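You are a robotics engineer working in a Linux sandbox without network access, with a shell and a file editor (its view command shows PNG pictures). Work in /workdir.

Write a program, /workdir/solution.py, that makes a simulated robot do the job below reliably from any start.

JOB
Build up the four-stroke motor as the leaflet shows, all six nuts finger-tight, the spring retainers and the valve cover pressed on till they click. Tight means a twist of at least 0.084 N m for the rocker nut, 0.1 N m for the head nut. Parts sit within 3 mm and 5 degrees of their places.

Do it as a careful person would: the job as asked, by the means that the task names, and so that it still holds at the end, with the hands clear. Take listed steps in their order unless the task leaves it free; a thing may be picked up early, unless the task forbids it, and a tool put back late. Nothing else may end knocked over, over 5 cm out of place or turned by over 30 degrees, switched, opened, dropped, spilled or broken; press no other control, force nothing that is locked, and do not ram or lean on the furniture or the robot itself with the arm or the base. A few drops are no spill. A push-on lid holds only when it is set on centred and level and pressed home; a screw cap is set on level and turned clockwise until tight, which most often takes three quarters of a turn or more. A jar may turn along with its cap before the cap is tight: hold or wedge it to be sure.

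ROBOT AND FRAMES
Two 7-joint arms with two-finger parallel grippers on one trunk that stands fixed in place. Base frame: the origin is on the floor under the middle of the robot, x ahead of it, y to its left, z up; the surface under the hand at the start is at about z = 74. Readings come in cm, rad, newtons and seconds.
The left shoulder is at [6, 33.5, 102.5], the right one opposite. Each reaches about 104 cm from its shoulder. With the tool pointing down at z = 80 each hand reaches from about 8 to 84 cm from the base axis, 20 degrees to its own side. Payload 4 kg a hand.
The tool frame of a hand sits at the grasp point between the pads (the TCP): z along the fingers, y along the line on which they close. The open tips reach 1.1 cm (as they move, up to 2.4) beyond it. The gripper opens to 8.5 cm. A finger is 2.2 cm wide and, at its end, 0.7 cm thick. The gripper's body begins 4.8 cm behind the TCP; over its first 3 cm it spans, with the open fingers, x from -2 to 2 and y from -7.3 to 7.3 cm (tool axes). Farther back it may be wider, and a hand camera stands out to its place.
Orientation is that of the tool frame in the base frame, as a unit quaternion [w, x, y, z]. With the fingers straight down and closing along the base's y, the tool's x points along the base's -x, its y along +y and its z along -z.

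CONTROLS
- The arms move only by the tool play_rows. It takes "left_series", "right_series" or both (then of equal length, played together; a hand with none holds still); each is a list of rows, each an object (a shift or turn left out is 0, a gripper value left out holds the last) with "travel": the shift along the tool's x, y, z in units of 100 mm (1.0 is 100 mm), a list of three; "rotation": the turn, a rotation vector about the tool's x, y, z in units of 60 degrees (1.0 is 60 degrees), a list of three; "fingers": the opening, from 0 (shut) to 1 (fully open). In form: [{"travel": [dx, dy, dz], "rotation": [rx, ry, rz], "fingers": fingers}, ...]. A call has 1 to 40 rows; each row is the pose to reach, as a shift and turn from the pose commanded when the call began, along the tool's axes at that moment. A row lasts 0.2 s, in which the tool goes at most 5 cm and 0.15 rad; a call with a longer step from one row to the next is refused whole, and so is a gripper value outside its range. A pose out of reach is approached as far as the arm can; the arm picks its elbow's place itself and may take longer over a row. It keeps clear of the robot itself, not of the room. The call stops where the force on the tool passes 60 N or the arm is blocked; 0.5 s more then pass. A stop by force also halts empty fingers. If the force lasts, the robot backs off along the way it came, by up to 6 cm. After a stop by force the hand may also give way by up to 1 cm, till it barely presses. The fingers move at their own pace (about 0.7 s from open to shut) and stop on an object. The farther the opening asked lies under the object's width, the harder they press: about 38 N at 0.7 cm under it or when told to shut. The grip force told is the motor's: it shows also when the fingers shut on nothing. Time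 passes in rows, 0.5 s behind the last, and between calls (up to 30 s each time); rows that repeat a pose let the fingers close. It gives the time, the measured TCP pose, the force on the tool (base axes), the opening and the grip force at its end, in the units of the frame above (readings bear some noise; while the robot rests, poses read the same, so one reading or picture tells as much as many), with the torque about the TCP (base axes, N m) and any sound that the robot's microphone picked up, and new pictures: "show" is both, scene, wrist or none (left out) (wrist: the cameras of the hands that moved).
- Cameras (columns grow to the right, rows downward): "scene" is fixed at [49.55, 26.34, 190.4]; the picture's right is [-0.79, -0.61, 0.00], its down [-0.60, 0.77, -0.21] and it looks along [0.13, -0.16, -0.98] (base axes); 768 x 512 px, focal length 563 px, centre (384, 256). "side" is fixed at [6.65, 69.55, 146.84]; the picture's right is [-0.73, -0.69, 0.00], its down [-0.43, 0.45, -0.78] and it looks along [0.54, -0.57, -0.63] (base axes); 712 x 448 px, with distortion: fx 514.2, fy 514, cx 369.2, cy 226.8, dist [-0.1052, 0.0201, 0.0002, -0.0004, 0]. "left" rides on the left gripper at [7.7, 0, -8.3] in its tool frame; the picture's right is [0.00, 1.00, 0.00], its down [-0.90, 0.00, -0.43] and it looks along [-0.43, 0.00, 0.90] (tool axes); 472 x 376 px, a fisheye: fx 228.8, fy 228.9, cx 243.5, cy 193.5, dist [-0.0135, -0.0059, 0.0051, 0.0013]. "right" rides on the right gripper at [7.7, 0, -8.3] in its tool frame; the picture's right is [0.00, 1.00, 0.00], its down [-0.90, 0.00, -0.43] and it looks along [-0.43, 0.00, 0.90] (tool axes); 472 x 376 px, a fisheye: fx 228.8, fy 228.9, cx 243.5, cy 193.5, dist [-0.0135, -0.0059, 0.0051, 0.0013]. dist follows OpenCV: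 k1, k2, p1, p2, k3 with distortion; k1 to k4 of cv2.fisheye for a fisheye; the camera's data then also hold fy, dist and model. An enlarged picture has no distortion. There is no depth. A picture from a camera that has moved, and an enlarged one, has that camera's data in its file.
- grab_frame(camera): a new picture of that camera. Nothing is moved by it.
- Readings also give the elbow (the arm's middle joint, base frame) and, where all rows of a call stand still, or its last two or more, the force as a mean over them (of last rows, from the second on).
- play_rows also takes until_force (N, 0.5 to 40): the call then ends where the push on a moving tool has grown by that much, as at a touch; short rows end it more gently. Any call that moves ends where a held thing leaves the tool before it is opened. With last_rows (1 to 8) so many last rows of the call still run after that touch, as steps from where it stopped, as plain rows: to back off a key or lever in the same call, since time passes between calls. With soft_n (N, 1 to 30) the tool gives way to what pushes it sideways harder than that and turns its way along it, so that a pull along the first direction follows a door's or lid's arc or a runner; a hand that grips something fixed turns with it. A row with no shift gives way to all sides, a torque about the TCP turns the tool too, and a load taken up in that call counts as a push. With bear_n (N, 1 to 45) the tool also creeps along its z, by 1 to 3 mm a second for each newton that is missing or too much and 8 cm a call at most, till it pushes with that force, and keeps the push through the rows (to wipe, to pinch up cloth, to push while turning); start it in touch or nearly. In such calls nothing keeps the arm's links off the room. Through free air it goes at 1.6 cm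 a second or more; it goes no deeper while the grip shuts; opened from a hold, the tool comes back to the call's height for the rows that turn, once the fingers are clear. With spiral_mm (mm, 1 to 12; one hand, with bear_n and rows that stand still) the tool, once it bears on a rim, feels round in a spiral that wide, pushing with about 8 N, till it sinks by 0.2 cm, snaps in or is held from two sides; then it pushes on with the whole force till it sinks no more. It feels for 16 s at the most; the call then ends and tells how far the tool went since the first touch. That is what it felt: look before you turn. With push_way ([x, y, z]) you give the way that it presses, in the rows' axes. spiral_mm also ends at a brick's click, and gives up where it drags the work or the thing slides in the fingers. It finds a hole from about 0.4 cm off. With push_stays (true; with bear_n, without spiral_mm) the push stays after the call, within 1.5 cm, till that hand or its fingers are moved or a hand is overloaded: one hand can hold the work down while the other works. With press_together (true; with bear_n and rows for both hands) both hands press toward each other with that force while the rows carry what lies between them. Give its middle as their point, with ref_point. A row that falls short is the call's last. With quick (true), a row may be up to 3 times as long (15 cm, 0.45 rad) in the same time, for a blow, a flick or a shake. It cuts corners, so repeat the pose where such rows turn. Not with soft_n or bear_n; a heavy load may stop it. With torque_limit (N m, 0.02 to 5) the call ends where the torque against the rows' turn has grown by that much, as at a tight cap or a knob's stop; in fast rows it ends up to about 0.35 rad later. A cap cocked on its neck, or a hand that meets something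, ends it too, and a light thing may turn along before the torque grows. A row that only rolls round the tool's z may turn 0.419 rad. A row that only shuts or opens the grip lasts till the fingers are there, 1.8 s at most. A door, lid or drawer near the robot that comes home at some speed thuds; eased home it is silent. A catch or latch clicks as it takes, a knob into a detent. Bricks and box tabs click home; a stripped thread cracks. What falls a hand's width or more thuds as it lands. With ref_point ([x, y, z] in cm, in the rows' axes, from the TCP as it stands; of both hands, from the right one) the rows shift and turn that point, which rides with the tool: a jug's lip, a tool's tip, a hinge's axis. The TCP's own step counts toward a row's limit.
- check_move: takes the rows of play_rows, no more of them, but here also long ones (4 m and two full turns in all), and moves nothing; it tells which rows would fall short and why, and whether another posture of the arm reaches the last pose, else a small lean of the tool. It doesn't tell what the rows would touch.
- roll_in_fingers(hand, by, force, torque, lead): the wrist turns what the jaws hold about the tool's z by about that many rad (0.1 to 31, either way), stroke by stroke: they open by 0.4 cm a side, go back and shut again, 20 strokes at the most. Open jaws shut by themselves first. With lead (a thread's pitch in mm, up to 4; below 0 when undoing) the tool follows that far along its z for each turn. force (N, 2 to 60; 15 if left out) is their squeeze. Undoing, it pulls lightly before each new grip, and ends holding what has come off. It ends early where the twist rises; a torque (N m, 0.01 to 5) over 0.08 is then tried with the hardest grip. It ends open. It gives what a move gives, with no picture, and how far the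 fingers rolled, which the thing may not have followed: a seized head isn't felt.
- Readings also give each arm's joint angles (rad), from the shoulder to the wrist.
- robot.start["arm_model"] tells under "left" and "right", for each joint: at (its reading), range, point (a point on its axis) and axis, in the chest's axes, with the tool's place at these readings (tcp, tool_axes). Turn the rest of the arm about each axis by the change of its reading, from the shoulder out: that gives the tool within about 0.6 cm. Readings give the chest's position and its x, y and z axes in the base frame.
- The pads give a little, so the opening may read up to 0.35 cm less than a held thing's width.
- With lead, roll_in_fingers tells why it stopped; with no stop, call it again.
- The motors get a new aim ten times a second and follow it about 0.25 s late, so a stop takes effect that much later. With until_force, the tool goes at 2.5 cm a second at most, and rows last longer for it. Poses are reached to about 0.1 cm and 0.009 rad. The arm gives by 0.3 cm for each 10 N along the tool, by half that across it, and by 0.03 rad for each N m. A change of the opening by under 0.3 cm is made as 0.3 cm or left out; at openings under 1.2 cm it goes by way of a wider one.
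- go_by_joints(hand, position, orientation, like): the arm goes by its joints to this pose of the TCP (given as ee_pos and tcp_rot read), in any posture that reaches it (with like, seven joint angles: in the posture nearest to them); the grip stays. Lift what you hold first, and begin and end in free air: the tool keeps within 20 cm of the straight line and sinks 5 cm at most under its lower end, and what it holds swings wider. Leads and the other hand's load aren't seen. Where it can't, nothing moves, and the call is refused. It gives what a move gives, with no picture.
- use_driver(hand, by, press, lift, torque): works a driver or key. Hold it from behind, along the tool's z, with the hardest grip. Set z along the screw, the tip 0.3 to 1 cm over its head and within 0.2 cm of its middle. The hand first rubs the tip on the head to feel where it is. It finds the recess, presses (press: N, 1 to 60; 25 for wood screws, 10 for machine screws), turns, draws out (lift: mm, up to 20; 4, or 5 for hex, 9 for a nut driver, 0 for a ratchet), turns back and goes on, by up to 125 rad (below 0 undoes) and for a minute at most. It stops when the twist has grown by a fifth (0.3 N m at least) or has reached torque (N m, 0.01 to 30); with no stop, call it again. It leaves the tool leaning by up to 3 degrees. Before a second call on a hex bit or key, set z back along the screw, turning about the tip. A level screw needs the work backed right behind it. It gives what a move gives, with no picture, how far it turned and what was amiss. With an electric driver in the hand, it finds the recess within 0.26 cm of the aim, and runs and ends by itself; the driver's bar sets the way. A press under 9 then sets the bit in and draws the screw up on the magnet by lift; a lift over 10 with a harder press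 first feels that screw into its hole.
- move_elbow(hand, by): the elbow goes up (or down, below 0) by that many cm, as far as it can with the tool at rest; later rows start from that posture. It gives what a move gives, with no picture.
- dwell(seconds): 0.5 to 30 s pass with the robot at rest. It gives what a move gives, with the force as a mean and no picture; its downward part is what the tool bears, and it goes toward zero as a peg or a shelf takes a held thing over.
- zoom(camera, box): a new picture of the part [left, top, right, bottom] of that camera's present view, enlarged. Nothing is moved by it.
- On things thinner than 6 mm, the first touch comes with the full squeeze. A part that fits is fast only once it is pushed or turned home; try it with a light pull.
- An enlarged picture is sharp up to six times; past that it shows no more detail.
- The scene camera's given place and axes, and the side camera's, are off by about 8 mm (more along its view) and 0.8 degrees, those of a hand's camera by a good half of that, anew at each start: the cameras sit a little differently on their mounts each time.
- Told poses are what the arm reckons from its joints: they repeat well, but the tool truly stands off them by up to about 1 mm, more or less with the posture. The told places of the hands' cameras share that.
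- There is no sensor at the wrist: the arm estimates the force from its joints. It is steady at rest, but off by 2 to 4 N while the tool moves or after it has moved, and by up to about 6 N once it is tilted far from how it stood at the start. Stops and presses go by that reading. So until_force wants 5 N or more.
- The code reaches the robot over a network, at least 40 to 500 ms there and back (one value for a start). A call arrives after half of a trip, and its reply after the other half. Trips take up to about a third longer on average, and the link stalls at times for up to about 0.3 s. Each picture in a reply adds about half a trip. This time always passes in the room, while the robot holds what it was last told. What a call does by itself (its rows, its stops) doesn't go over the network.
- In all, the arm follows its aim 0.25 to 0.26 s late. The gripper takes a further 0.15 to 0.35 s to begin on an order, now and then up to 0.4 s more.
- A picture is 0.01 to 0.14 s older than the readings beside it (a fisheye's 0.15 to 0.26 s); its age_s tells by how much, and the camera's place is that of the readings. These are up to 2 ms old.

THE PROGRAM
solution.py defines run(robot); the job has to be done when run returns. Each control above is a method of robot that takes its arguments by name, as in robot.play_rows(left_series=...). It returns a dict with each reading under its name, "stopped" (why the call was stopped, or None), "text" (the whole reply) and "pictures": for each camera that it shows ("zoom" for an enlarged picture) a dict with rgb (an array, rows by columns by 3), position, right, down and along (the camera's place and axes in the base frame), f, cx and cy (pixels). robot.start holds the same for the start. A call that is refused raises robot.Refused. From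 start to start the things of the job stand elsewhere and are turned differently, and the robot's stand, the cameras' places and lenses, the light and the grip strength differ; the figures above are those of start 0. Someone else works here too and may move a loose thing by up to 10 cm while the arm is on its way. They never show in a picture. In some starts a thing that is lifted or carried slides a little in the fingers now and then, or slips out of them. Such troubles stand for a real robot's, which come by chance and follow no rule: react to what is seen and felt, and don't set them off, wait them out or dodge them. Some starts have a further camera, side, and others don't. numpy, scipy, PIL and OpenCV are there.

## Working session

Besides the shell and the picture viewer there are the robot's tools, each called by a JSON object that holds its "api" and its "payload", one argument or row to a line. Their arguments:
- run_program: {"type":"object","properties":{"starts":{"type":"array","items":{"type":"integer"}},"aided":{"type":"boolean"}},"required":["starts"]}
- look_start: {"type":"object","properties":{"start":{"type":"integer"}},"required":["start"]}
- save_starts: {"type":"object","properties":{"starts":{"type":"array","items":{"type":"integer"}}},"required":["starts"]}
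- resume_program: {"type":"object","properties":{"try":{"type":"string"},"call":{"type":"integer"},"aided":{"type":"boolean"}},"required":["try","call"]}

Start 0 reads:
time_s: 0.0
left_ee_pos: [43.27, 15.53, 110.69]
left_tcp_rot: [0.0, 0.0, 1.0, 0.0]
left_ft_force: [0.0, 0.0, 0.0]
left_moment: [0.0, 0.0, 0.0]
left_grip_width: 8.52
left_grip_force: 0.0
left_joint angles: [-0.005, 0.29, -0.616, 1.375, 0.166, 1.527, 2.545]
left_elbow: [17.7, 33.69, 142.9]
right_ee_pos: [51.17, -18.22, 104.78]
right_tcp_rot: [-0.002, 0.001, 1.0, 0.001]
right_ft_force: [0.0, 0.0, 0.0]
right_moment: [0.0, 0.0, 0.0]
right_grip_width: 8.52
right_grip_force: 0.0
right_joint angles: [-0.161, 0.524, -0.81, 1.318, 0.37, 1.456, 2.517]
right_elbow: [26.22, -36.99, 139.19]
chest position: [-0.0, 0.01, 102.49]
chest axes: [[1.0, 0.0, 0.0], [0.0, 1.0, 0.0], [0.0, 0.0, 1.0]]
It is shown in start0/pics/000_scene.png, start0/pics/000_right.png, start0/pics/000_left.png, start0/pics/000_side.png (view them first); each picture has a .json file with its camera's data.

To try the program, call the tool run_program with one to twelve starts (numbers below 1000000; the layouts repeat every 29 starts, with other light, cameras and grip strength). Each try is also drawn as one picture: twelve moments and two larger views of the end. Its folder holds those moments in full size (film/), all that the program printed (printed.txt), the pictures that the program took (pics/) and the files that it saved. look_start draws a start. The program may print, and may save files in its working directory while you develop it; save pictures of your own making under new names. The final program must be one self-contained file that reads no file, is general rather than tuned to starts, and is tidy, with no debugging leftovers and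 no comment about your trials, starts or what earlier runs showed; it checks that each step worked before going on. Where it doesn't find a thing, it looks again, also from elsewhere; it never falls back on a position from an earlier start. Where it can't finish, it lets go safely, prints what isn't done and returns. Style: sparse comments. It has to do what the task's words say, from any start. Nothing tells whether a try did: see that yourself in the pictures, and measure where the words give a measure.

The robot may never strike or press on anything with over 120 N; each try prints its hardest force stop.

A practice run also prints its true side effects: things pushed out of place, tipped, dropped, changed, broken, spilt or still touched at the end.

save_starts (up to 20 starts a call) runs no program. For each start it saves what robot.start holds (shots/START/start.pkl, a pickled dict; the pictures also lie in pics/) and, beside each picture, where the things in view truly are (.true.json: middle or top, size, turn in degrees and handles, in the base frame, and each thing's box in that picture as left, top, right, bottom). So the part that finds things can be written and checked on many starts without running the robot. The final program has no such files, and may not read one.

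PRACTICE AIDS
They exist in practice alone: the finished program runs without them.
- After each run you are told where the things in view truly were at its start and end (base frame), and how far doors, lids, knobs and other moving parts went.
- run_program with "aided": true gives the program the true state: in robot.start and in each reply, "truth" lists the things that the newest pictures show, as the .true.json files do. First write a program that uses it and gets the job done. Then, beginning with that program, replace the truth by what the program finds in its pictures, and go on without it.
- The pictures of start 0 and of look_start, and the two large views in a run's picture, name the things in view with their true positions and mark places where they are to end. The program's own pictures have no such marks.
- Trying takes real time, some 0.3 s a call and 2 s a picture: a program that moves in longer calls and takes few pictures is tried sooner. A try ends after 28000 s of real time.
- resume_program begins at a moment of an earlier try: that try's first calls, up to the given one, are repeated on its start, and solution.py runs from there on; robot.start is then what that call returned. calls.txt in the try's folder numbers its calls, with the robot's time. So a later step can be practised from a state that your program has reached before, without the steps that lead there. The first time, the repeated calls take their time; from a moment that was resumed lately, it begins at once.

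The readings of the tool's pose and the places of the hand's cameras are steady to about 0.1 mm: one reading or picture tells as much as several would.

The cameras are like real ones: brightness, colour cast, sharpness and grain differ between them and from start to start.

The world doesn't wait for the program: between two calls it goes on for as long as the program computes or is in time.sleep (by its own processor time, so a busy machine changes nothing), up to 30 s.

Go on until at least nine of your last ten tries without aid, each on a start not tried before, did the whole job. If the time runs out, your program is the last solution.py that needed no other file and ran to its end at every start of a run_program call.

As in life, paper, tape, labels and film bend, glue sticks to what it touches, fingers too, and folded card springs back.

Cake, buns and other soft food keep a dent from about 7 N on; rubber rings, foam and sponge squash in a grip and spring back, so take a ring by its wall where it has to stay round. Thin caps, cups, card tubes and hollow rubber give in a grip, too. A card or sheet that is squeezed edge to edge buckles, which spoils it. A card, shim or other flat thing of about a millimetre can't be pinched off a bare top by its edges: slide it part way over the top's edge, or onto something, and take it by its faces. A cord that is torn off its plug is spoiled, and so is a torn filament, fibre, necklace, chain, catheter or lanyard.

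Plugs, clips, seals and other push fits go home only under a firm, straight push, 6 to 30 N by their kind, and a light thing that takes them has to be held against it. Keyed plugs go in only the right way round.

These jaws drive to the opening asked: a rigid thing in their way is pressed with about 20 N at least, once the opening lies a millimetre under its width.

```bash
cd /workdir; ls -laR . | head -50; cat start0/pics/*.json | head -150; nproc; free -g; python3 -c "import cv2, scipy, numpy; print(cv2.__version__, scipy.__version__, numpy.__version__)"
```

```text
.:
total 16
drwxr-xr-x  4 agent agent 4096 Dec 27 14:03 .
drwxr-xr-x 22 root  root  4096 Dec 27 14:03 ..
drwxr-xr-x  2 agent agent 4096 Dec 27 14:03 pics
drwxr-xr-x  3 agent agent 4096 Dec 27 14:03 start0

./pics:
total 8
drwxr-xr-x 2 agent agent 4096 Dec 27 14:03 .
drwxr-xr-x 4 agent agent 4096 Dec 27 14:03 ..

./start0:
total 12
drwxr-xr-x 3 agent agent 4096 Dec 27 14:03 .
drwxr-xr-x 4 agent agent 4096 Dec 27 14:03 ..
drwxr-xr-x 2 agent agent 4096 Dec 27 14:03 pics

./start0/pics:
total 1644
drwxr-xr-x 2 agent agent   4096 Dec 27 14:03 .
drwxr-xr-x 3 agent agent   4096 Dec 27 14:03 ..
-rw-r--r-- 1 agent agent    271 Jan  1  1970 000_left.json
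-rw-r--r-- 1 agent agent 281341 Jan  1  1970 000_left.png
-rw-r--r-- 1 agent agent    271 Jan  1  1970 000_right.json
-rw-r--r-- 1 agent agent 242928 Jan  1  1970 000_right.png
-rw-r--r-- 1 agent agent    196 Jan  1  1970 000_scene.json
-rw-r--r-- 1 agent agent 615874 Jan  1  1970 000_scene.png
-rw-r--r-- 1 agent agent    274 Jan  1  1970 000_side.json
-rw-r--r-- 1 agent agent 508216 Jan  1  1970 000_side.png
{"position": [35.61, 15.47, 118.98], "right": [-0.0017, 1.0, -0.0011], "down": [0.9034, 0.002, 0.4289], "along": [0.4289, -0.0003, -0.9034], "f": 228.8, "cx": 243.5, "cy": 193.5, "fy": 228.9, "dist": [-0.0135, -0.0059, 0.0051, 0.0013], "model": "fisheye", "age_s": 0.184}{"position": [43.47, -18.19, 113.08], "right": [-0.0004, 1.0, 0.0007], "down": [0.9046, 0.0001, 0.4264], "along": [0.4264, 0.0008, -0.9046], "f": 228.8, "cx": 243.5, "cy": 193.5, "fy": 228.9, "dist": [-0.0135, -0.0059, 0.0051, 0.0013], "model": "fisheye", "age_s": 0.201}{"position": [49.55, 26.34, 190.4], "right": [-0.7902, -0.6129, 0.0], "down": [-0.5995, 0.7728, -0.2083], "along": [0.1277, -0.1646, -0.9781], "f": 563.3, "cx": 384.0, "cy": 256.0, "age_s": 0.036}{"position": [6.65, 69.55, 146.84], "right": [-0.7264, -0.6873, 0.0], "down": [-0.4302, 0.4546, -0.7799], "along": [0.536, -0.5665, -0.6259], "f": 514.2, "cx": 369.2, "cy": 226.8, "fy": 514.0, "dist": [-0.1052, 0.0201, 0.0002, -0.0004, 0], "model": "radial", "age_s": 0.037}2
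               total        used        free      shared  buff/cache   available
Mem:               3           0           3           0           0           3
Swap:              0           0           0
4.12.0 1.16.1 2.3.5
```

View /workdir/start0/pics/000_scene.png

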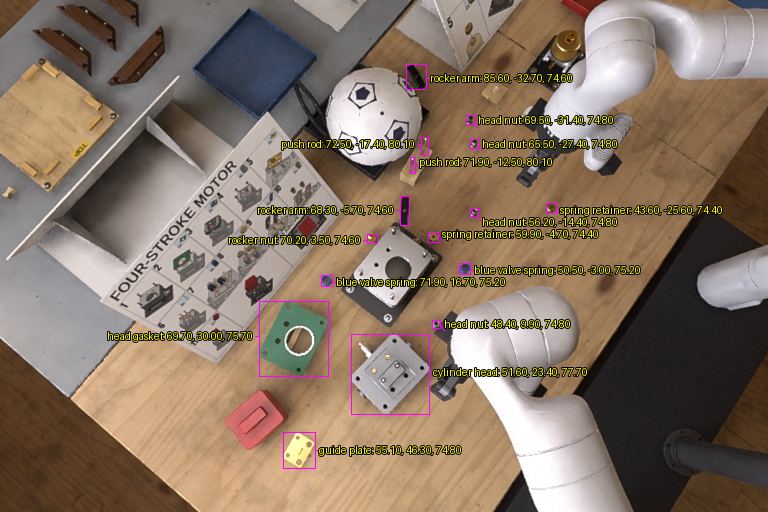

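View /workdir/start0/pics/000_right.png

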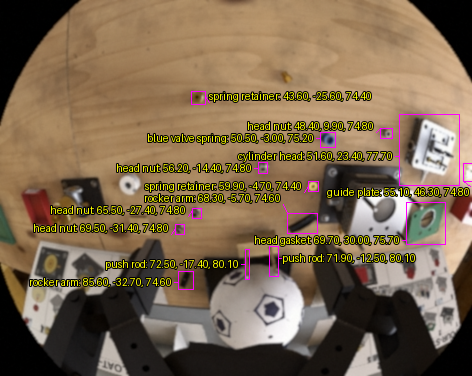

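View /workdir/start0/pics/000_left.png

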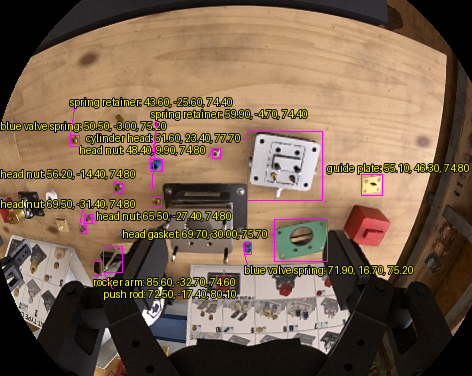

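View /workdir/start0/pics/000_side.png

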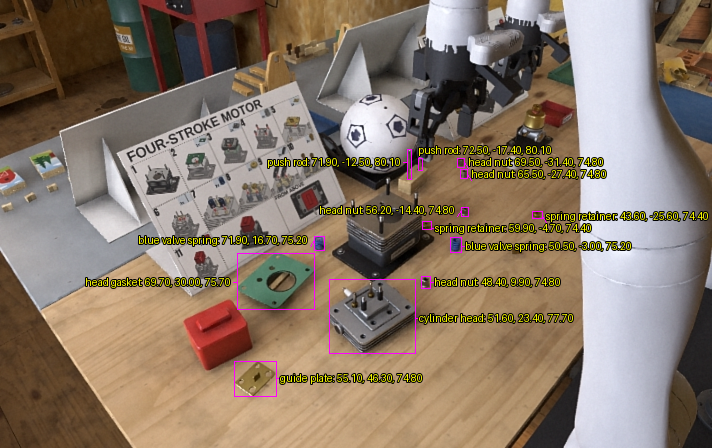

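{"api": "save_starts", "payload": {
  "starts": [0,1,2,3,4,5,6,7,8,9,10,11,12,13,14]
}}

```text
shots/0: start.pkl, pics/000_scene.true.json, pics/000_right.true.json, pics/000_left.true.json, pics/000_side.true.json
shots/1: start.pkl, pics/000_scene.true.json, pics/000_right.true.json, pics/000_left.true.json, pics/000_side.true.json
shots/2: start.pkl, pics/000_scene.true.json, pics/000_right.true.json, pics/000_left.true.json, pics/000_side.true.json
shots/3: start.pkl, pics/000_scene.true.json, pics/000_right.true.json, pics/000_left.true.json, pics/000_side.true.json
shots/4: start.pkl, pics/000_scene.true.json, pics/000_right.true.json, pics/000_left.true.json, pics/000_side.true.json
shots/5: start.pkl, pics/000_scene.true.json, pics/000_right.true.json, pics/000_left.true.json, pics/000_side.true.json
shots/6: start.pkl, pics/000_scene.true.json, pics/000_right.true.json, pics/000_left.true.json, pics/000_side.true.json
shots/7: start.pkl, pics/000_scene.true.json, pics/000_right.true.json, pics/000_left.true.json, pics/000_side.true.json
shots/8: start.pkl, pics/000_scene.true.json, pics/000_right.true.json, pics/000_left.true.json, pics/000_side.true.json
shots/9: start.pkl, pics/000_scene.true.json, pics/000_right.true.json, pics/000_left.true.json, pics/000_side.true.json
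shots/10: start.pkl, pics/000_scene.true.json, pics/000_right.true.json, pics/000_left.true.json, pics/000_side.true.json
shots/11: start.pkl, pics/000_scene.true.json, pics/000_right.true.json, pics/000_left.true.json, pics/000_side.true.json
shots/12: start.pkl, pics/000_scene.true.json, pics/000_right.true.json, pics/000_left.true.json, pics/000_side.true.json
shots/13: start.pkl, pics/000_scene.true.json, pics/000_right.true.json, pics/000_left.true.json, pics/000_side.true.json
shots/14: start.pkl, pics/000_scene.true.json, pics/000_right.true.json, pics/000_left.true.json, pics/000_side.true.json
```

```bash
cd /workdir; ls shots/0 shots/0/pics; cat shots/0/pics/000_scene.true.json; echo; python3 -c "
import pickle
s=pickle.load(open('shots/0/start.pkl','rb'))
for k,v in s.items():
    if k!='pictures': print(k, repr(v))
for k,v in s['pictures'].items(): print(k, {a:(b if a!='rgb' else b.shape) for a,b in v.items()})
"
```

```text
shots/0:
pics
start.pkl

shots/0/pics:
000_left.json
000_left.png
000_left.true.json
000_right.json
000_right.png
000_right.true.json
000_scene.json
000_scene.png
000_scene.true.json
000_side.json
000_side.png
000_side.true.json
{"time_s": 0.0, "things": [{"name": "head gasket", "centre": [69.7, 30.0, 75.7], "size": [12.6, 10.2, 0.2], "yaw": -77.0, "tilt": 0, "foot_top_z": [75.6, 75.8], "box": [259, 301, 328, 376]}, {"name": "cylinder head", "centre": [51.6, 23.4, 77.7], "size": [14.0, 13.8, 7.5], "yaw": 83.0, "tilt": 0, "foot_top_z": [74.0, 81.5], "box": [351, 334, 429, 414]}, {"name": "guide plate", "centre": [55.1, 46.3, 74.8], "size": [5.6, 4.3, 1.7], "yaw": -82.0, "tilt": 0, "foot_top_z": [74.0, 75.7], "box": [283, 432, 315, 468]}, {"name": "push rod", "centre": [71.9, -12.5, 80.1], "size": [0.6, 0.6, 11.1], "yaw": -82.0, "tilt": 2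, "foot_top_z": [74.6, 85.7], "box": [410, 157, 415, 173]}, {"name": "blue valve spring", "centre": [71.9, 16.7, 75.2], "size": [2.0, 1.9, 2.4], "yaw": 153.0, "tilt": 0, "foot_top_z": [74.0, 76.4], "box": [321, 275, 332, 286]}, {"name": "rocker arm", "centre": [85.6, -32.7, 74.6], "size": [1.7, 6.4, 1.2], "yaw": 66.0, "tilt": 0, "foot_top_z": [74.0, 75.2], "box": [406, 64, 426, 89]}, {"name": "push rod", "centre": [72.5, -17.4, 80.1], "size": [0.6, 0.6, 11.1], "yaw": -82.0, "tilt": 2, "foot_top_z": [74.6, 85.7], "box": [421, 137, 428, 155]}, {"name": "blue valve spring", "centre": [50.5, -3.0, 75.2], "size": [2.0, 1.9, 2.4], "yaw": -116.0, "tilt": 0, "foot_top_z": [74.0, 76.4], "box": [459, 263, 470, 274]}, {"name": "rocker arm", "centre": [68.3, -5.7, 74.6], "size": [1.7, 6.4, 1.2], "yaw": 33.0, "tilt": 0, "foot_top_z": [74.0, 75.2], "box": [400, 196, 409, 225]}, {"name": "head nut", "centre": [48.4, 9.9, 74.8], "size": [1.7, 1.7, 1.6], "yaw": -88.0, "tilt": 0, "foot_top_z": [74.0, 75.6], "box": [432, 320, 440, 328]}, {"name": "head nut", "centre": [69.5, -31.4, 74.8], "size": [1.7, 1.7, 1.6], "yaw": -179.0, "tilt": 0, "foot_top_z": [74.0, 75.6], "box": [466, 115, 474, 125]}, {"name": "head nut", "centre": [56.2, -14.4, 74.8], "size": [1.7, 1.7, 1.6], "yaw": -137.0, "tilt": 0, "foot_top_z": [74.0, 75.6], "box": [470, 208, 478, 217]}, {"name": "head nut", "centre": [65.5, -27.4, 74.8], "size": [1.7, 1.7, 1.6], "yaw": -33.0, "tilt": 0, "foot_top_z": [74.0, 75.6], "box": [470, 139, 478, 148]}, {"name": "spring retainer", "centre": [59.9, -4.7, 74.4], "size": [2.1, 2.1, 0.8], "yaw": -122.0, "tilt": 0, "foot_top_z": [74.0, 74.7], "box": [428, 232, 438, 242]}, {"name": "spring retainer", "centre": [43.6, -25.6, 74.4], "size": [2.1, 2.1, 0.8], "yaw": 135.0, "tilt": 0, "foot_top_z":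 [74.0, 74.7], "box": [546, 203, 556, 213]}, {"name": "rocker nut", "centre": [70.2, 3.5, 74.6], "size": [1.3, 1.5, 1.9], "yaw": 12.0, "tilt": 90, "foot_top_z": [74.0, 75.3], "box": [367, 234, 377, 243]}]}
stopped None
text 'time_s: 0.0\nleft_ee_pos: [43.27, 15.53, 110.69]\nleft_tcp_rot: [0.0, 0.0, 1.0, 0.0]\nleft_ft_force: [0.0, 0.0, 0.0]\nleft_moment: [0.0, 0.0, 0.0]\nleft_grip_width: 8.52\nleft_grip_force: 0.0\nleft_joint angles: [-0.005, 0.29, -0.616, 1.375, 0.166, 1.527, 2.545]\nleft_elbow: [17.7, 33.69, 142.9]\nright_ee_pos: [51.17, -18.22, 104.78]\nright_tcp_rot: [-0.002, 0.001, 1.0, 0.001]\nright_ft_force: [0.0, 0.0, 0.0]\nright_moment: [0.0, 0.0, 0.0]\nright_grip_width: 8.52\nright_grip_force: 0.0\nright_joint angles: [-0.161, 0.524, -0.81, 1.318, 0.37, 1.456, 2.517]\nright_elbow: [26.22, -36.99, 139.19]\nchest position: [-0.0, 0.01, 102.49]\nchest axes: [[1.0, 0.0, 0.0], [0.0, 1.0, 0.0], [0.0, 0.0, 1.0]]'
time_s 0.0
left_ee_pos [43.27, 15.53, 110.69]
left_tcp_rot [0.0, 0.0, 1.0, 0.0]
left_ft_force [0.0, 0.0, 0.0]
left_moment [0.0, 0.0, 0.0]
left_grip_width 8.52
left_grip_force 0.0
left_joint angles [-0.005, 0.29, -0.616, 1.375, 0.166, 1.527, 2.545]
left_elbow [17.7, 33.69, 142.9]
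right_ee_pos [51.17, -18.22, 104.78]
right_tcp_rot [-0.002, 0.001, 1.0, 0.001]
right_ft_force [0.0, 0.0, 0.0]
right_moment [0.0, 0.0, 0.0]
right_grip_width 8.52
right_grip_force 0.0
right_joint angles [-0.161, 0.524, -0.81, 1.318, 0.37, 1.456, 2.517]
right_elbow [26.22, -36.99, 139.19]
chest position [-0.0, 0.01, 102.49]
chest axes [[1.0, 0.0, 0.0], [0.0, 1.0, 0.0], [0.0, 0.0, 1.0]]
arm_model {'left': {'at': [-0.00611, 0.28955, -0.6154, 1.37602, 0.16546, 1.52681, 2.54434], 'range': [[-3.05433, 3.05433], [-2.19911, 2.19911], [-3.05433, 3.05433], [0.03491, 2.53073], [-3.05433, 3.05433], [-2.04204, 2.04204], [-3.05433, 3.05433]], 'point': [[6.0, 33.0, -12.84], [6.0, 33.54, 0.0], [12.0, 34.21, 20.16], [17.66, 33.72, 40.43], [34.53, 21.5, 39.63], [43.28, 15.54, 39.17], [43.28, 15.52, 22.43]], 'axis': [[0.0, 0.0, -1.0], [-0.006, 1.0, 0.0], [0.2856, 0.0017, 0.9584], [0.5483, 0.8199, -0.1648], [0.8264, -0.5614, -0.0433], [0.5619, 0.8272, -0.0002], [0.0004, -0.0005, -1.0]], 'slides': [False, False, False, False, False, False, False], 'tcp': [43.28, 15.51, 8.22], 'tool_axes': [[-1.0, -0.0006, -0.0004], [-0.0006, 1.0, -0.0005], [0.0004, -0.0005, -1.0]]}, 'right': {'at': [-0.15987, 0.52308, -0.80966, 1.3172, 0.37018, 1.45595, 2.51746], 'range': [[-3.05433, 3.05433], [-2.19911, 2.19911], [-3.05433, 3.05433], [0.03491, 2.53073], [-3.05433, 3.05433], [-2.04204, 2.04204], [-3.05433, 3.05433]], 'point': [[6.0, -33.0, -12.84], [5.91, -33.53, 0.0], [16.19, -35.83, 18.22], [26.24, -37.01, 36.68], [42.72, -24.43, 34.49], [51.26, -18.27, 33.26], [51.2, -18.24, 16.51]], 'axis': [[0.0, 0.0, 1.0], [0.1593, 0.9872, 0.0], [-0.4932, 0.0796, -0.8663], [-0.5093, 0.7809, 0.3617], [-0.8064, -0.5798, 0.1162], [-0.5835, 0.8121, 0.0026], [0.0028, -0.0012, 1.0]], 'slides': [False, False, False, False, False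, False, False], 'tcp': [51.16, -18.22, 2.31], 'tool_axes': [[-1.0, 0.001, 0.0028], [0.001, 1.0, 0.0012], [-0.0028, 0.0012, -1.0]]}}
scene {'position': array([ 49.55,  26.34, 190.4 ]), 'right': array([-0.7902, -0.6129,  0.    ]), 'down': array([-0.5995,  0.7728, -0.2083]), 'along': array([ 0.1277, -0.1646, -0.9781]), 'f': 563.3, 'cx': 384.0, 'cy': 256.0, 'age_s': 0.036, 'rgb': (512, 768, 3)}
right {'position': array([ 43.47, -18.19, 113.08]), 'right': array([-4.e-04,  1.e+00,  7.e-04]), 'down': array([9.046e-01, 1.000e-04, 4.264e-01]), 'along': array([ 4.264e-01,  8.000e-04, -9.046e-01]), 'f': 228.8, 'cx': 243.5, 'cy': 193.5, 'fy': 228.9, 'dist': array([-0.0135, -0.0059,  0.0051,  0.0013]), 'model': 'fisheye', 'age_s': 0.201, 'rgb': (376, 472, 3)}
left {'position': array([ 35.61,  15.47, 118.98]), 'right': array([-0.0017,  1.    , -0.0011]), 'down': array([0.9034, 0.002 , 0.4289]), 'along': array([ 4.289e-01, -3.000e-04, -9.034e-01]), 'f': 228.8, 'cx': 243.5, 'cy': 193.5, 'fy': 228.9, 'dist': array([-0.0135, -0.0059,  0.0051,  0.0013]), 'model': 'fisheye', 'age_s': 0.184, 'rgb': (376, 472, 3)}
side {'position': array([  6.65,  69.55, 146.84]), 'right': array([-0.7264, -0.6873,  0.    ]), 'down': array([-0.4302,  0.4546, -0.7799]), 'along': array([ 0.536 , -0.5665, -0.6259]), 'f': 514.2, 'cx': 369.2, 'cy': 226.8, 'fy': 514.0, 'dist': array([-0.1052,  0.0201,  0.0002, -0.0004,  0.    ]), 'model': 'radial', 'age_s': 0.037, 'rgb': (448, 712, 3)}
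```

{"api": "save_starts", "payload": {
  "starts": [15,16,17,18,19,20,21,22,23,24,25,26,27,28]
}}

```text
shots/15: start.pkl, pics/000_scene.true.json, pics/000_right.true.json, pics/000_left.true.json, pics/000_side.true.json
shots/16: start.pkl, pics/000_scene.true.json, pics/000_right.true.json, pics/000_left.true.json, pics/000_side.true.json
shots/17: start.pkl, pics/000_scene.true.json, pics/000_right.true.json, pics/000_left.true.json, pics/000_side.true.json
shots/18: start.pkl, pics/000_scene.true.json, pics/000_right.true.json, pics/000_left.true.json, pics/000_side.true.json
shots/19: start.pkl, pics/000_scene.true.json, pics/000_right.true.json, pics/000_left.true.json, pics/000_side.true.json
shots/20: start.pkl, pics/000_scene.true.json, pics/000_right.true.json, pics/000_left.true.json, pics/000_side.true.json
shots/21: start.pkl, pics/000_scene.true.json, pics/000_right.true.json, pics/000_left.true.json, pics/000_side.true.json
shots/22: start.pkl, pics/000_scene.true.json, pics/000_right.true.json, pics/000_left.true.json, pics/000_side.true.json
shots/23: start.pkl, pics/000_scene.true.json, pics/000_right.true.json, pics/000_left.true.json, pics/000_side.true.json
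shots/24: start.pkl, pics/000_scene.true.json, pics/000_right.true.json, pics/000_left.true.json, pics/000_side.true.json
shots/25: start.pkl, pics/000_scene.true.json, pics/000_right.true.json, pics/000_left.true.json, pics/000_side.true.json
shots/26: start.pkl, pics/000_scene.true.json, pics/000_right.true.json, pics/000_left.true.json, pics/000_side.true.json
shots/27: start.pkl, pics/000_scene.true.json, pics/000_right.true.json, pics/000_left.true.json, pics/000_side.true.json
shots/28: start.pkl, pics/000_scene.true.json, pics/000_right.true.json, pics/000_left.true.json, pics/000_side.true.json
```

```bash
cd /workdir; mkdir -p v; python3 -c "
import pickle, numpy as np
from PIL import Image, ImageDraw
for g in range(5):
    W=Image.new('RGB',(768*2,512*3))
    for i in range(6):
        n=g*6+i
        if n>28: break
        s=pickle.load(open(f'shots/{n}/start.pkl','rb'))
        im=Image.fromarray(s['pictures']['scene']['rgb']); ImageDraw.Draw(im).text((5,5),str(n)+' '+str(list(s['pictures'])),fill=(255,255,0))
        W.paste(im,((i%2)*768,(i//2)*512))
    W.save(f'v/sc{g}.png')
"
cat > solution.py <<'E'
from PIL import Image
def run(robot):
    r=robot.zoom(camera='side', box=[110,80,350,300]); print(r['text']); print({k:v for k,v in r['pictures']['zoom'].items() if k!='rgb'}, r['pictures']['zoom']['rgb'].shape)
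    r=robot.zoom(camera='scene', box=[95,110,355,370]);print({k:v for k,v in r['pictures']['zoom'].items() if k!='rgb'}, r['pictures']['zoom']['rgb'].shape)
    r=robot.zoom(camera='side', box=[120,110,230,220])
    r=robot.zoom(camera='side', box=[220,95,330,205])
    r=robot.zoom(camera='side', box=[140,185,250,295])
    r=robot.zoom(camera='side', box=[240,150,350,260])
    r=robot.zoom(camera='side', box=[320,170,440,290])
    r=robot.zoom(camera='side', box=[320,260,430,360])
    r=robot.zoom(camera='side', box=[170,240,330,400])
    r=robot.zoom(camera='scene', box=[335,190,485,340])
    r=robot.zoom(camera='left', box=[150,110,350,290]);print({k:v for k,v in r['pictures']['zoom'].items() if k!='rgb'}, r['pictures']['zoom']['rgb'].shape)
    print(r.keys())
E
```

```text
(no output)
```

{"api": "run_program", "payload": {
  "starts": [0],
  "aided": true
}}

```text
start 0: the program ran to its end; ended at 1 s after 11 calls; force stops 0; side effects: none; picture: runs/003_start0/film.png
truly, at the start (base frame, cm): head gasket middle [69.7, 30.0, 75.7], turned -77.0 degrees; cylinder head middle [51.6, 23.4, 77.7], turned 83.0 degrees; guide plate middle [55.1, 46.3, 74.8], turned -82.0 degrees; push rod middle [71.9, -12.5, 80.1], turned -82.0 degrees; blue valve spring middle [71.9, 16.7, 75.2], turned 153.0 degrees; rocker arm middle [85.6, -32.7, 74.6], turned 66.0 degrees; push rod middle [72.5, -17.4, 80.1], turned -82.0 degrees; blue valve spring middle [50.5, -3.0, 75.2], turned -116.0 degrees; rocker arm middle [68.3, -5.7, 74.6], turned 33.0 degrees; head nut middle [48.4, 9.9, 74.8], turned -88.0 degrees; head nut middle [69.5, -31.4, 74.8], turned -179.0 degrees; head nut middle [56.2, -14.4, 74.8], turned -137.0 degrees; head nut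 middle [65.5, -27.4, 74.8], turned -33.0 degrees; spring retainer middle [59.9, -4.7, 74.4], turned -122.0 degrees; spring retainer middle [43.6, -25.6, 74.4], turned 135.0 degrees; rocker nut middle [70.2, 3.5, 74.6], turned 12.0 degrees
truly, at the end (base frame, cm): head gasket middle [69.7, 30.0, 75.7], turned -77.0 degrees; cylinder head middle [51.6, 23.4, 77.7], turned 83.0 degrees; guide plate middle [55.1, 46.3, 74.8], turned -82.0 degrees; push rod middle [71.9, -12.5, 80.1], turned -82.0 degrees; blue valve spring middle [71.9, 16.7, 75.2], turned 153.0 degrees; rocker arm middle [85.6, -32.7, 74.6], turned 66.0 degrees; push rod middle [72.5, -17.4, 80.1], turned -82.0 degrees; blue valve spring middle [50.5, -3.0, 75.2], turned -116.0 degrees; rocker arm middle [68.3, -5.7, 74.6], turned 33.0 degrees; head nut middle [48.4, 9.9, 74.8], turned -88.0 degrees; head nut middle [69.5, -31.4, 74.8], turned -179.0 degrees; head nut middle [56.2, -14.4, 74.8], turned -137.0 degrees; head nut middle [65.5, -27.4, 74.8], turned -33.0 degrees; spring retainer middle [59.9, -4.7, 74.4], turned -122.0 degrees; spring retainer middle [43.6, -25.6, 74.4], turned 135.0 degrees; rocker nut middle [70.2, 3.5, 74.6], turned 12.0 degrees
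1.97 times; it has an f, cx and cy of its own
{'position': array([  6.65,  69.55, 146.84]), 'right': array([-0.7264, -0.6873,  0.    ]), 'down': array([-0.4302,  0.4546, -0.7799]), 'along': array([ 0.536 , -0.5665, -0.6259]), 'f': 1014.8, 'cx': 639.8, 'cy': 300.3, 'age_s': 0.05} (449, 712, 3)
{'position': array([ 49.55,  26.34, 190.4 ]), 'right': array([-0.7902, -0.6129,  0.    ]), 'down': array([-0.5995,  0.7728, -0.2083]), 'along': array([ 0.1277, -0.1646, -0.9781]), 'f': 1109.2, 'cx': 697.1, 'cy': 287.5, 'age_s': 0.049} (512, 768, 3)
{'position': array([ 35.61,  15.47, 118.98]), 'right': array([-0.0017,  1.    , -0.0012]), 'down': array([0.9034, 0.002 , 0.4288]), 'along': array([ 4.288e-01, -3.000e-04, -9.034e-01]), 'f': 467.9, 'cx': 218.0, 'cy': 218.6, 'age_s': 0.172} (472, 472, 3)
dict_keys(['stopped', 'text', '2.05 times; it has an f, cx and cy of its own', 'truth', 'pictures'])
```

```bash
cd /workdir; ls -R runs/003_start0; cat runs/003_start0/calls.txt
```

```text
runs/003_start0:
calls.txt
film
film.png
pics
printed.txt
solution.py

runs/003_start0/film:
00_0s.png
01_0s.png
02_0s.png
03_0s.png
04_0s.png
05_0s.png
06_1s.png
07_1s.png
08_1s.png
09_1s.png
10_1s.png
11_1s.png

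runs/003_start0/pics:
000_left.json
000_left.png
000_right.json
000_right.png
000_scene.json
000_scene.png
000_side.json
000_side.png
001_zoom.json
001_zoom.png
002_zoom.json
002_zoom.png
003_zoom.json
003_zoom.png
004_zoom.json
004_zoom.png
005_zoom.json
005_zoom.png
006_zoom.json
006_zoom.png
007_zoom.json
007_zoom.png
008_zoom.json
008_zoom.png
009_zoom.json
009_zoom.png
010_zoom.json
010_zoom.png
011_zoom.json
011_zoom.png
1 0.1 s zoom
2 0.2 s zoom
3 0.3 s zoom
4 0.4 s zoom
5 0.5 s zoom
6 0.6 s zoom
7 0.7 s zoom
8 0.8 s zoom
9 0.9 s zoom
10 1.0 s zoom
11 1.1 s zoom
```

View /workdir/v/sc0.png

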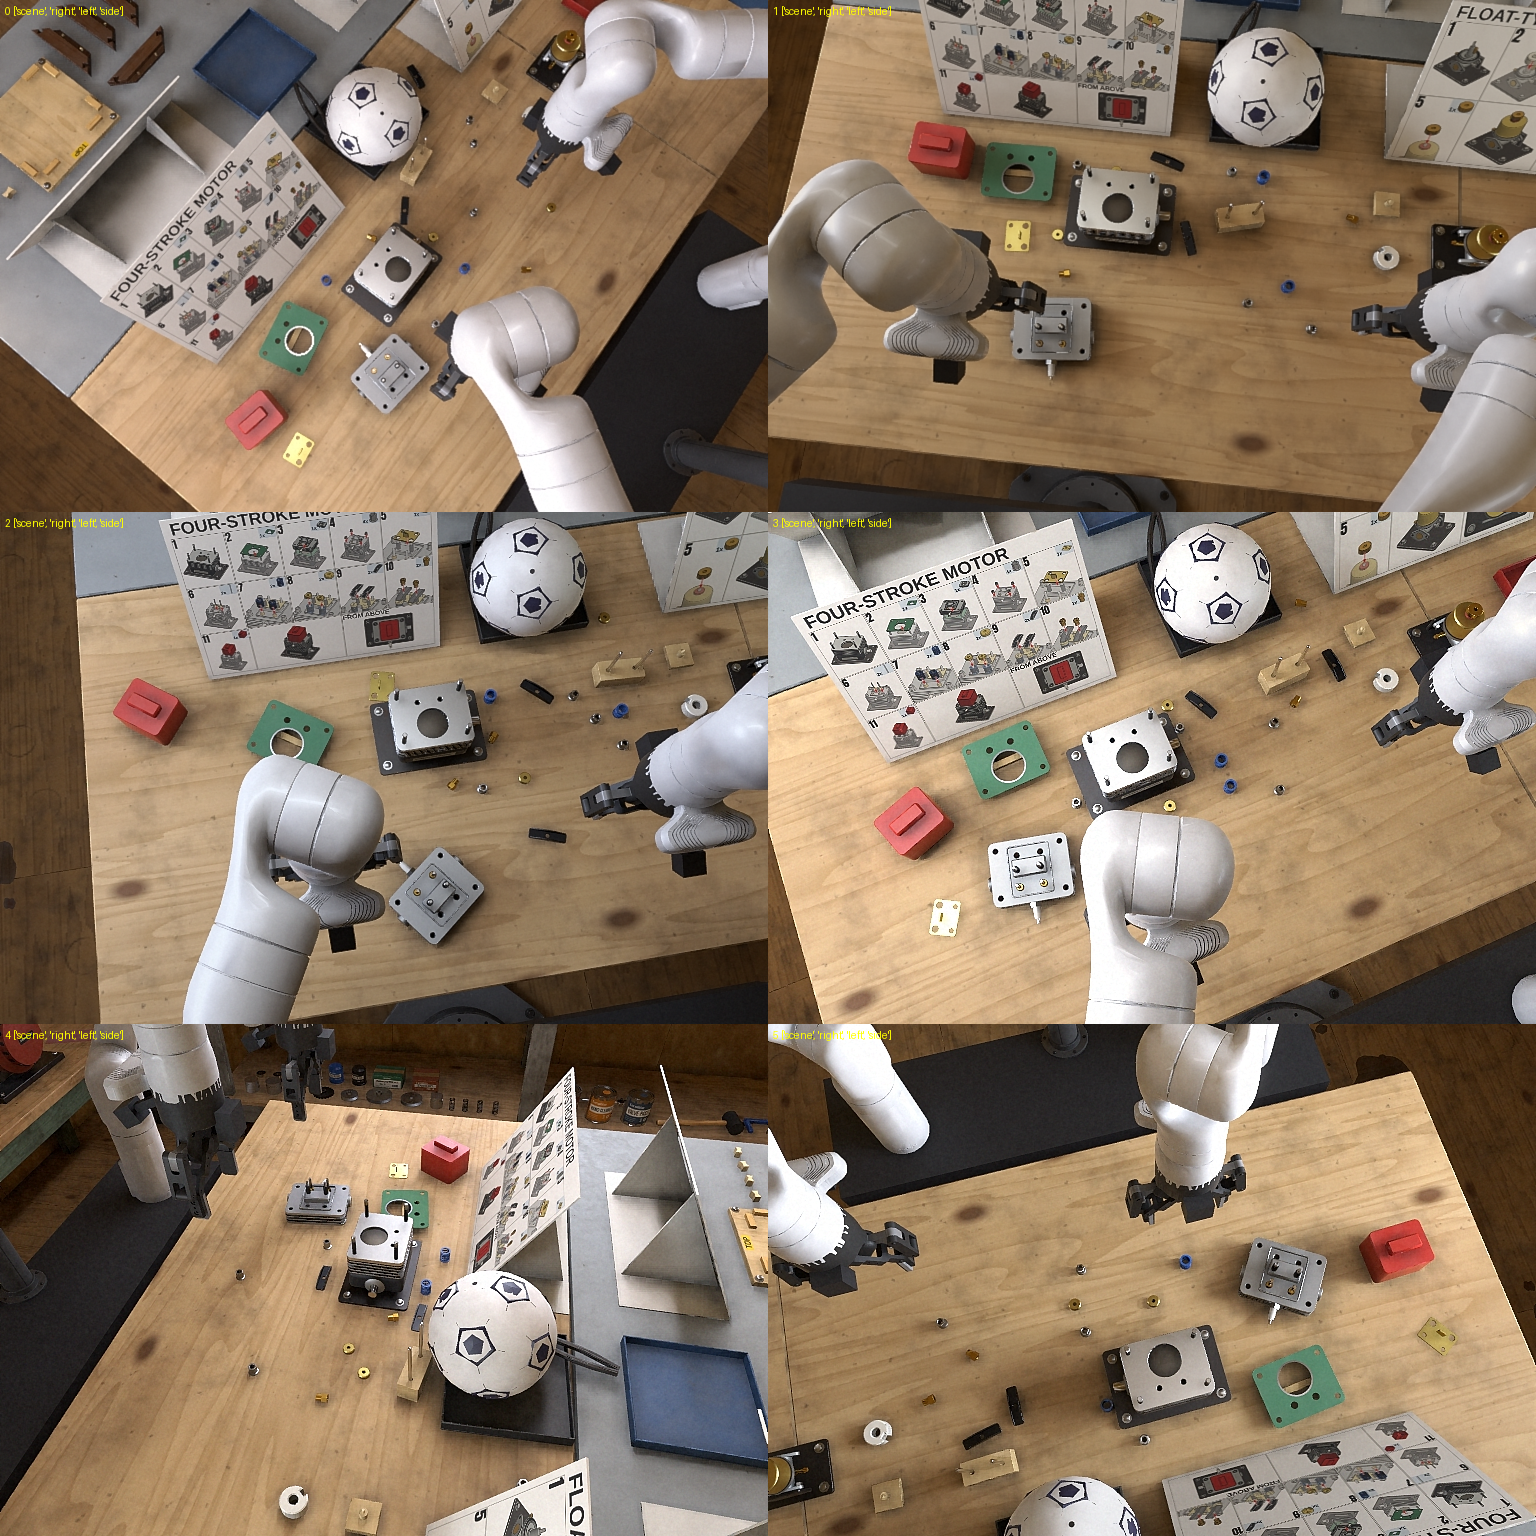

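```bash
cd /workdir; python3 -c "
from PIL import Image
W=Image.new('RGB',(712*2,449*2))
for i in range(4):
    W.paste(Image.open(f'runs/003_start0/pics/00{i+3}_zoom.png'),((i%2)*712,(i//2)*449))
W.save('v/a.png')
W=Image.new('RGB',(712*2,449+512))
for i in range(4):
    W.paste(Image.open(f'runs/003_start0/pics/{i+7:03d}_zoom.png'),((i%2)*712,(i//2)*449))
W.save('v/b.png')
"
```

```text
(no output)
```

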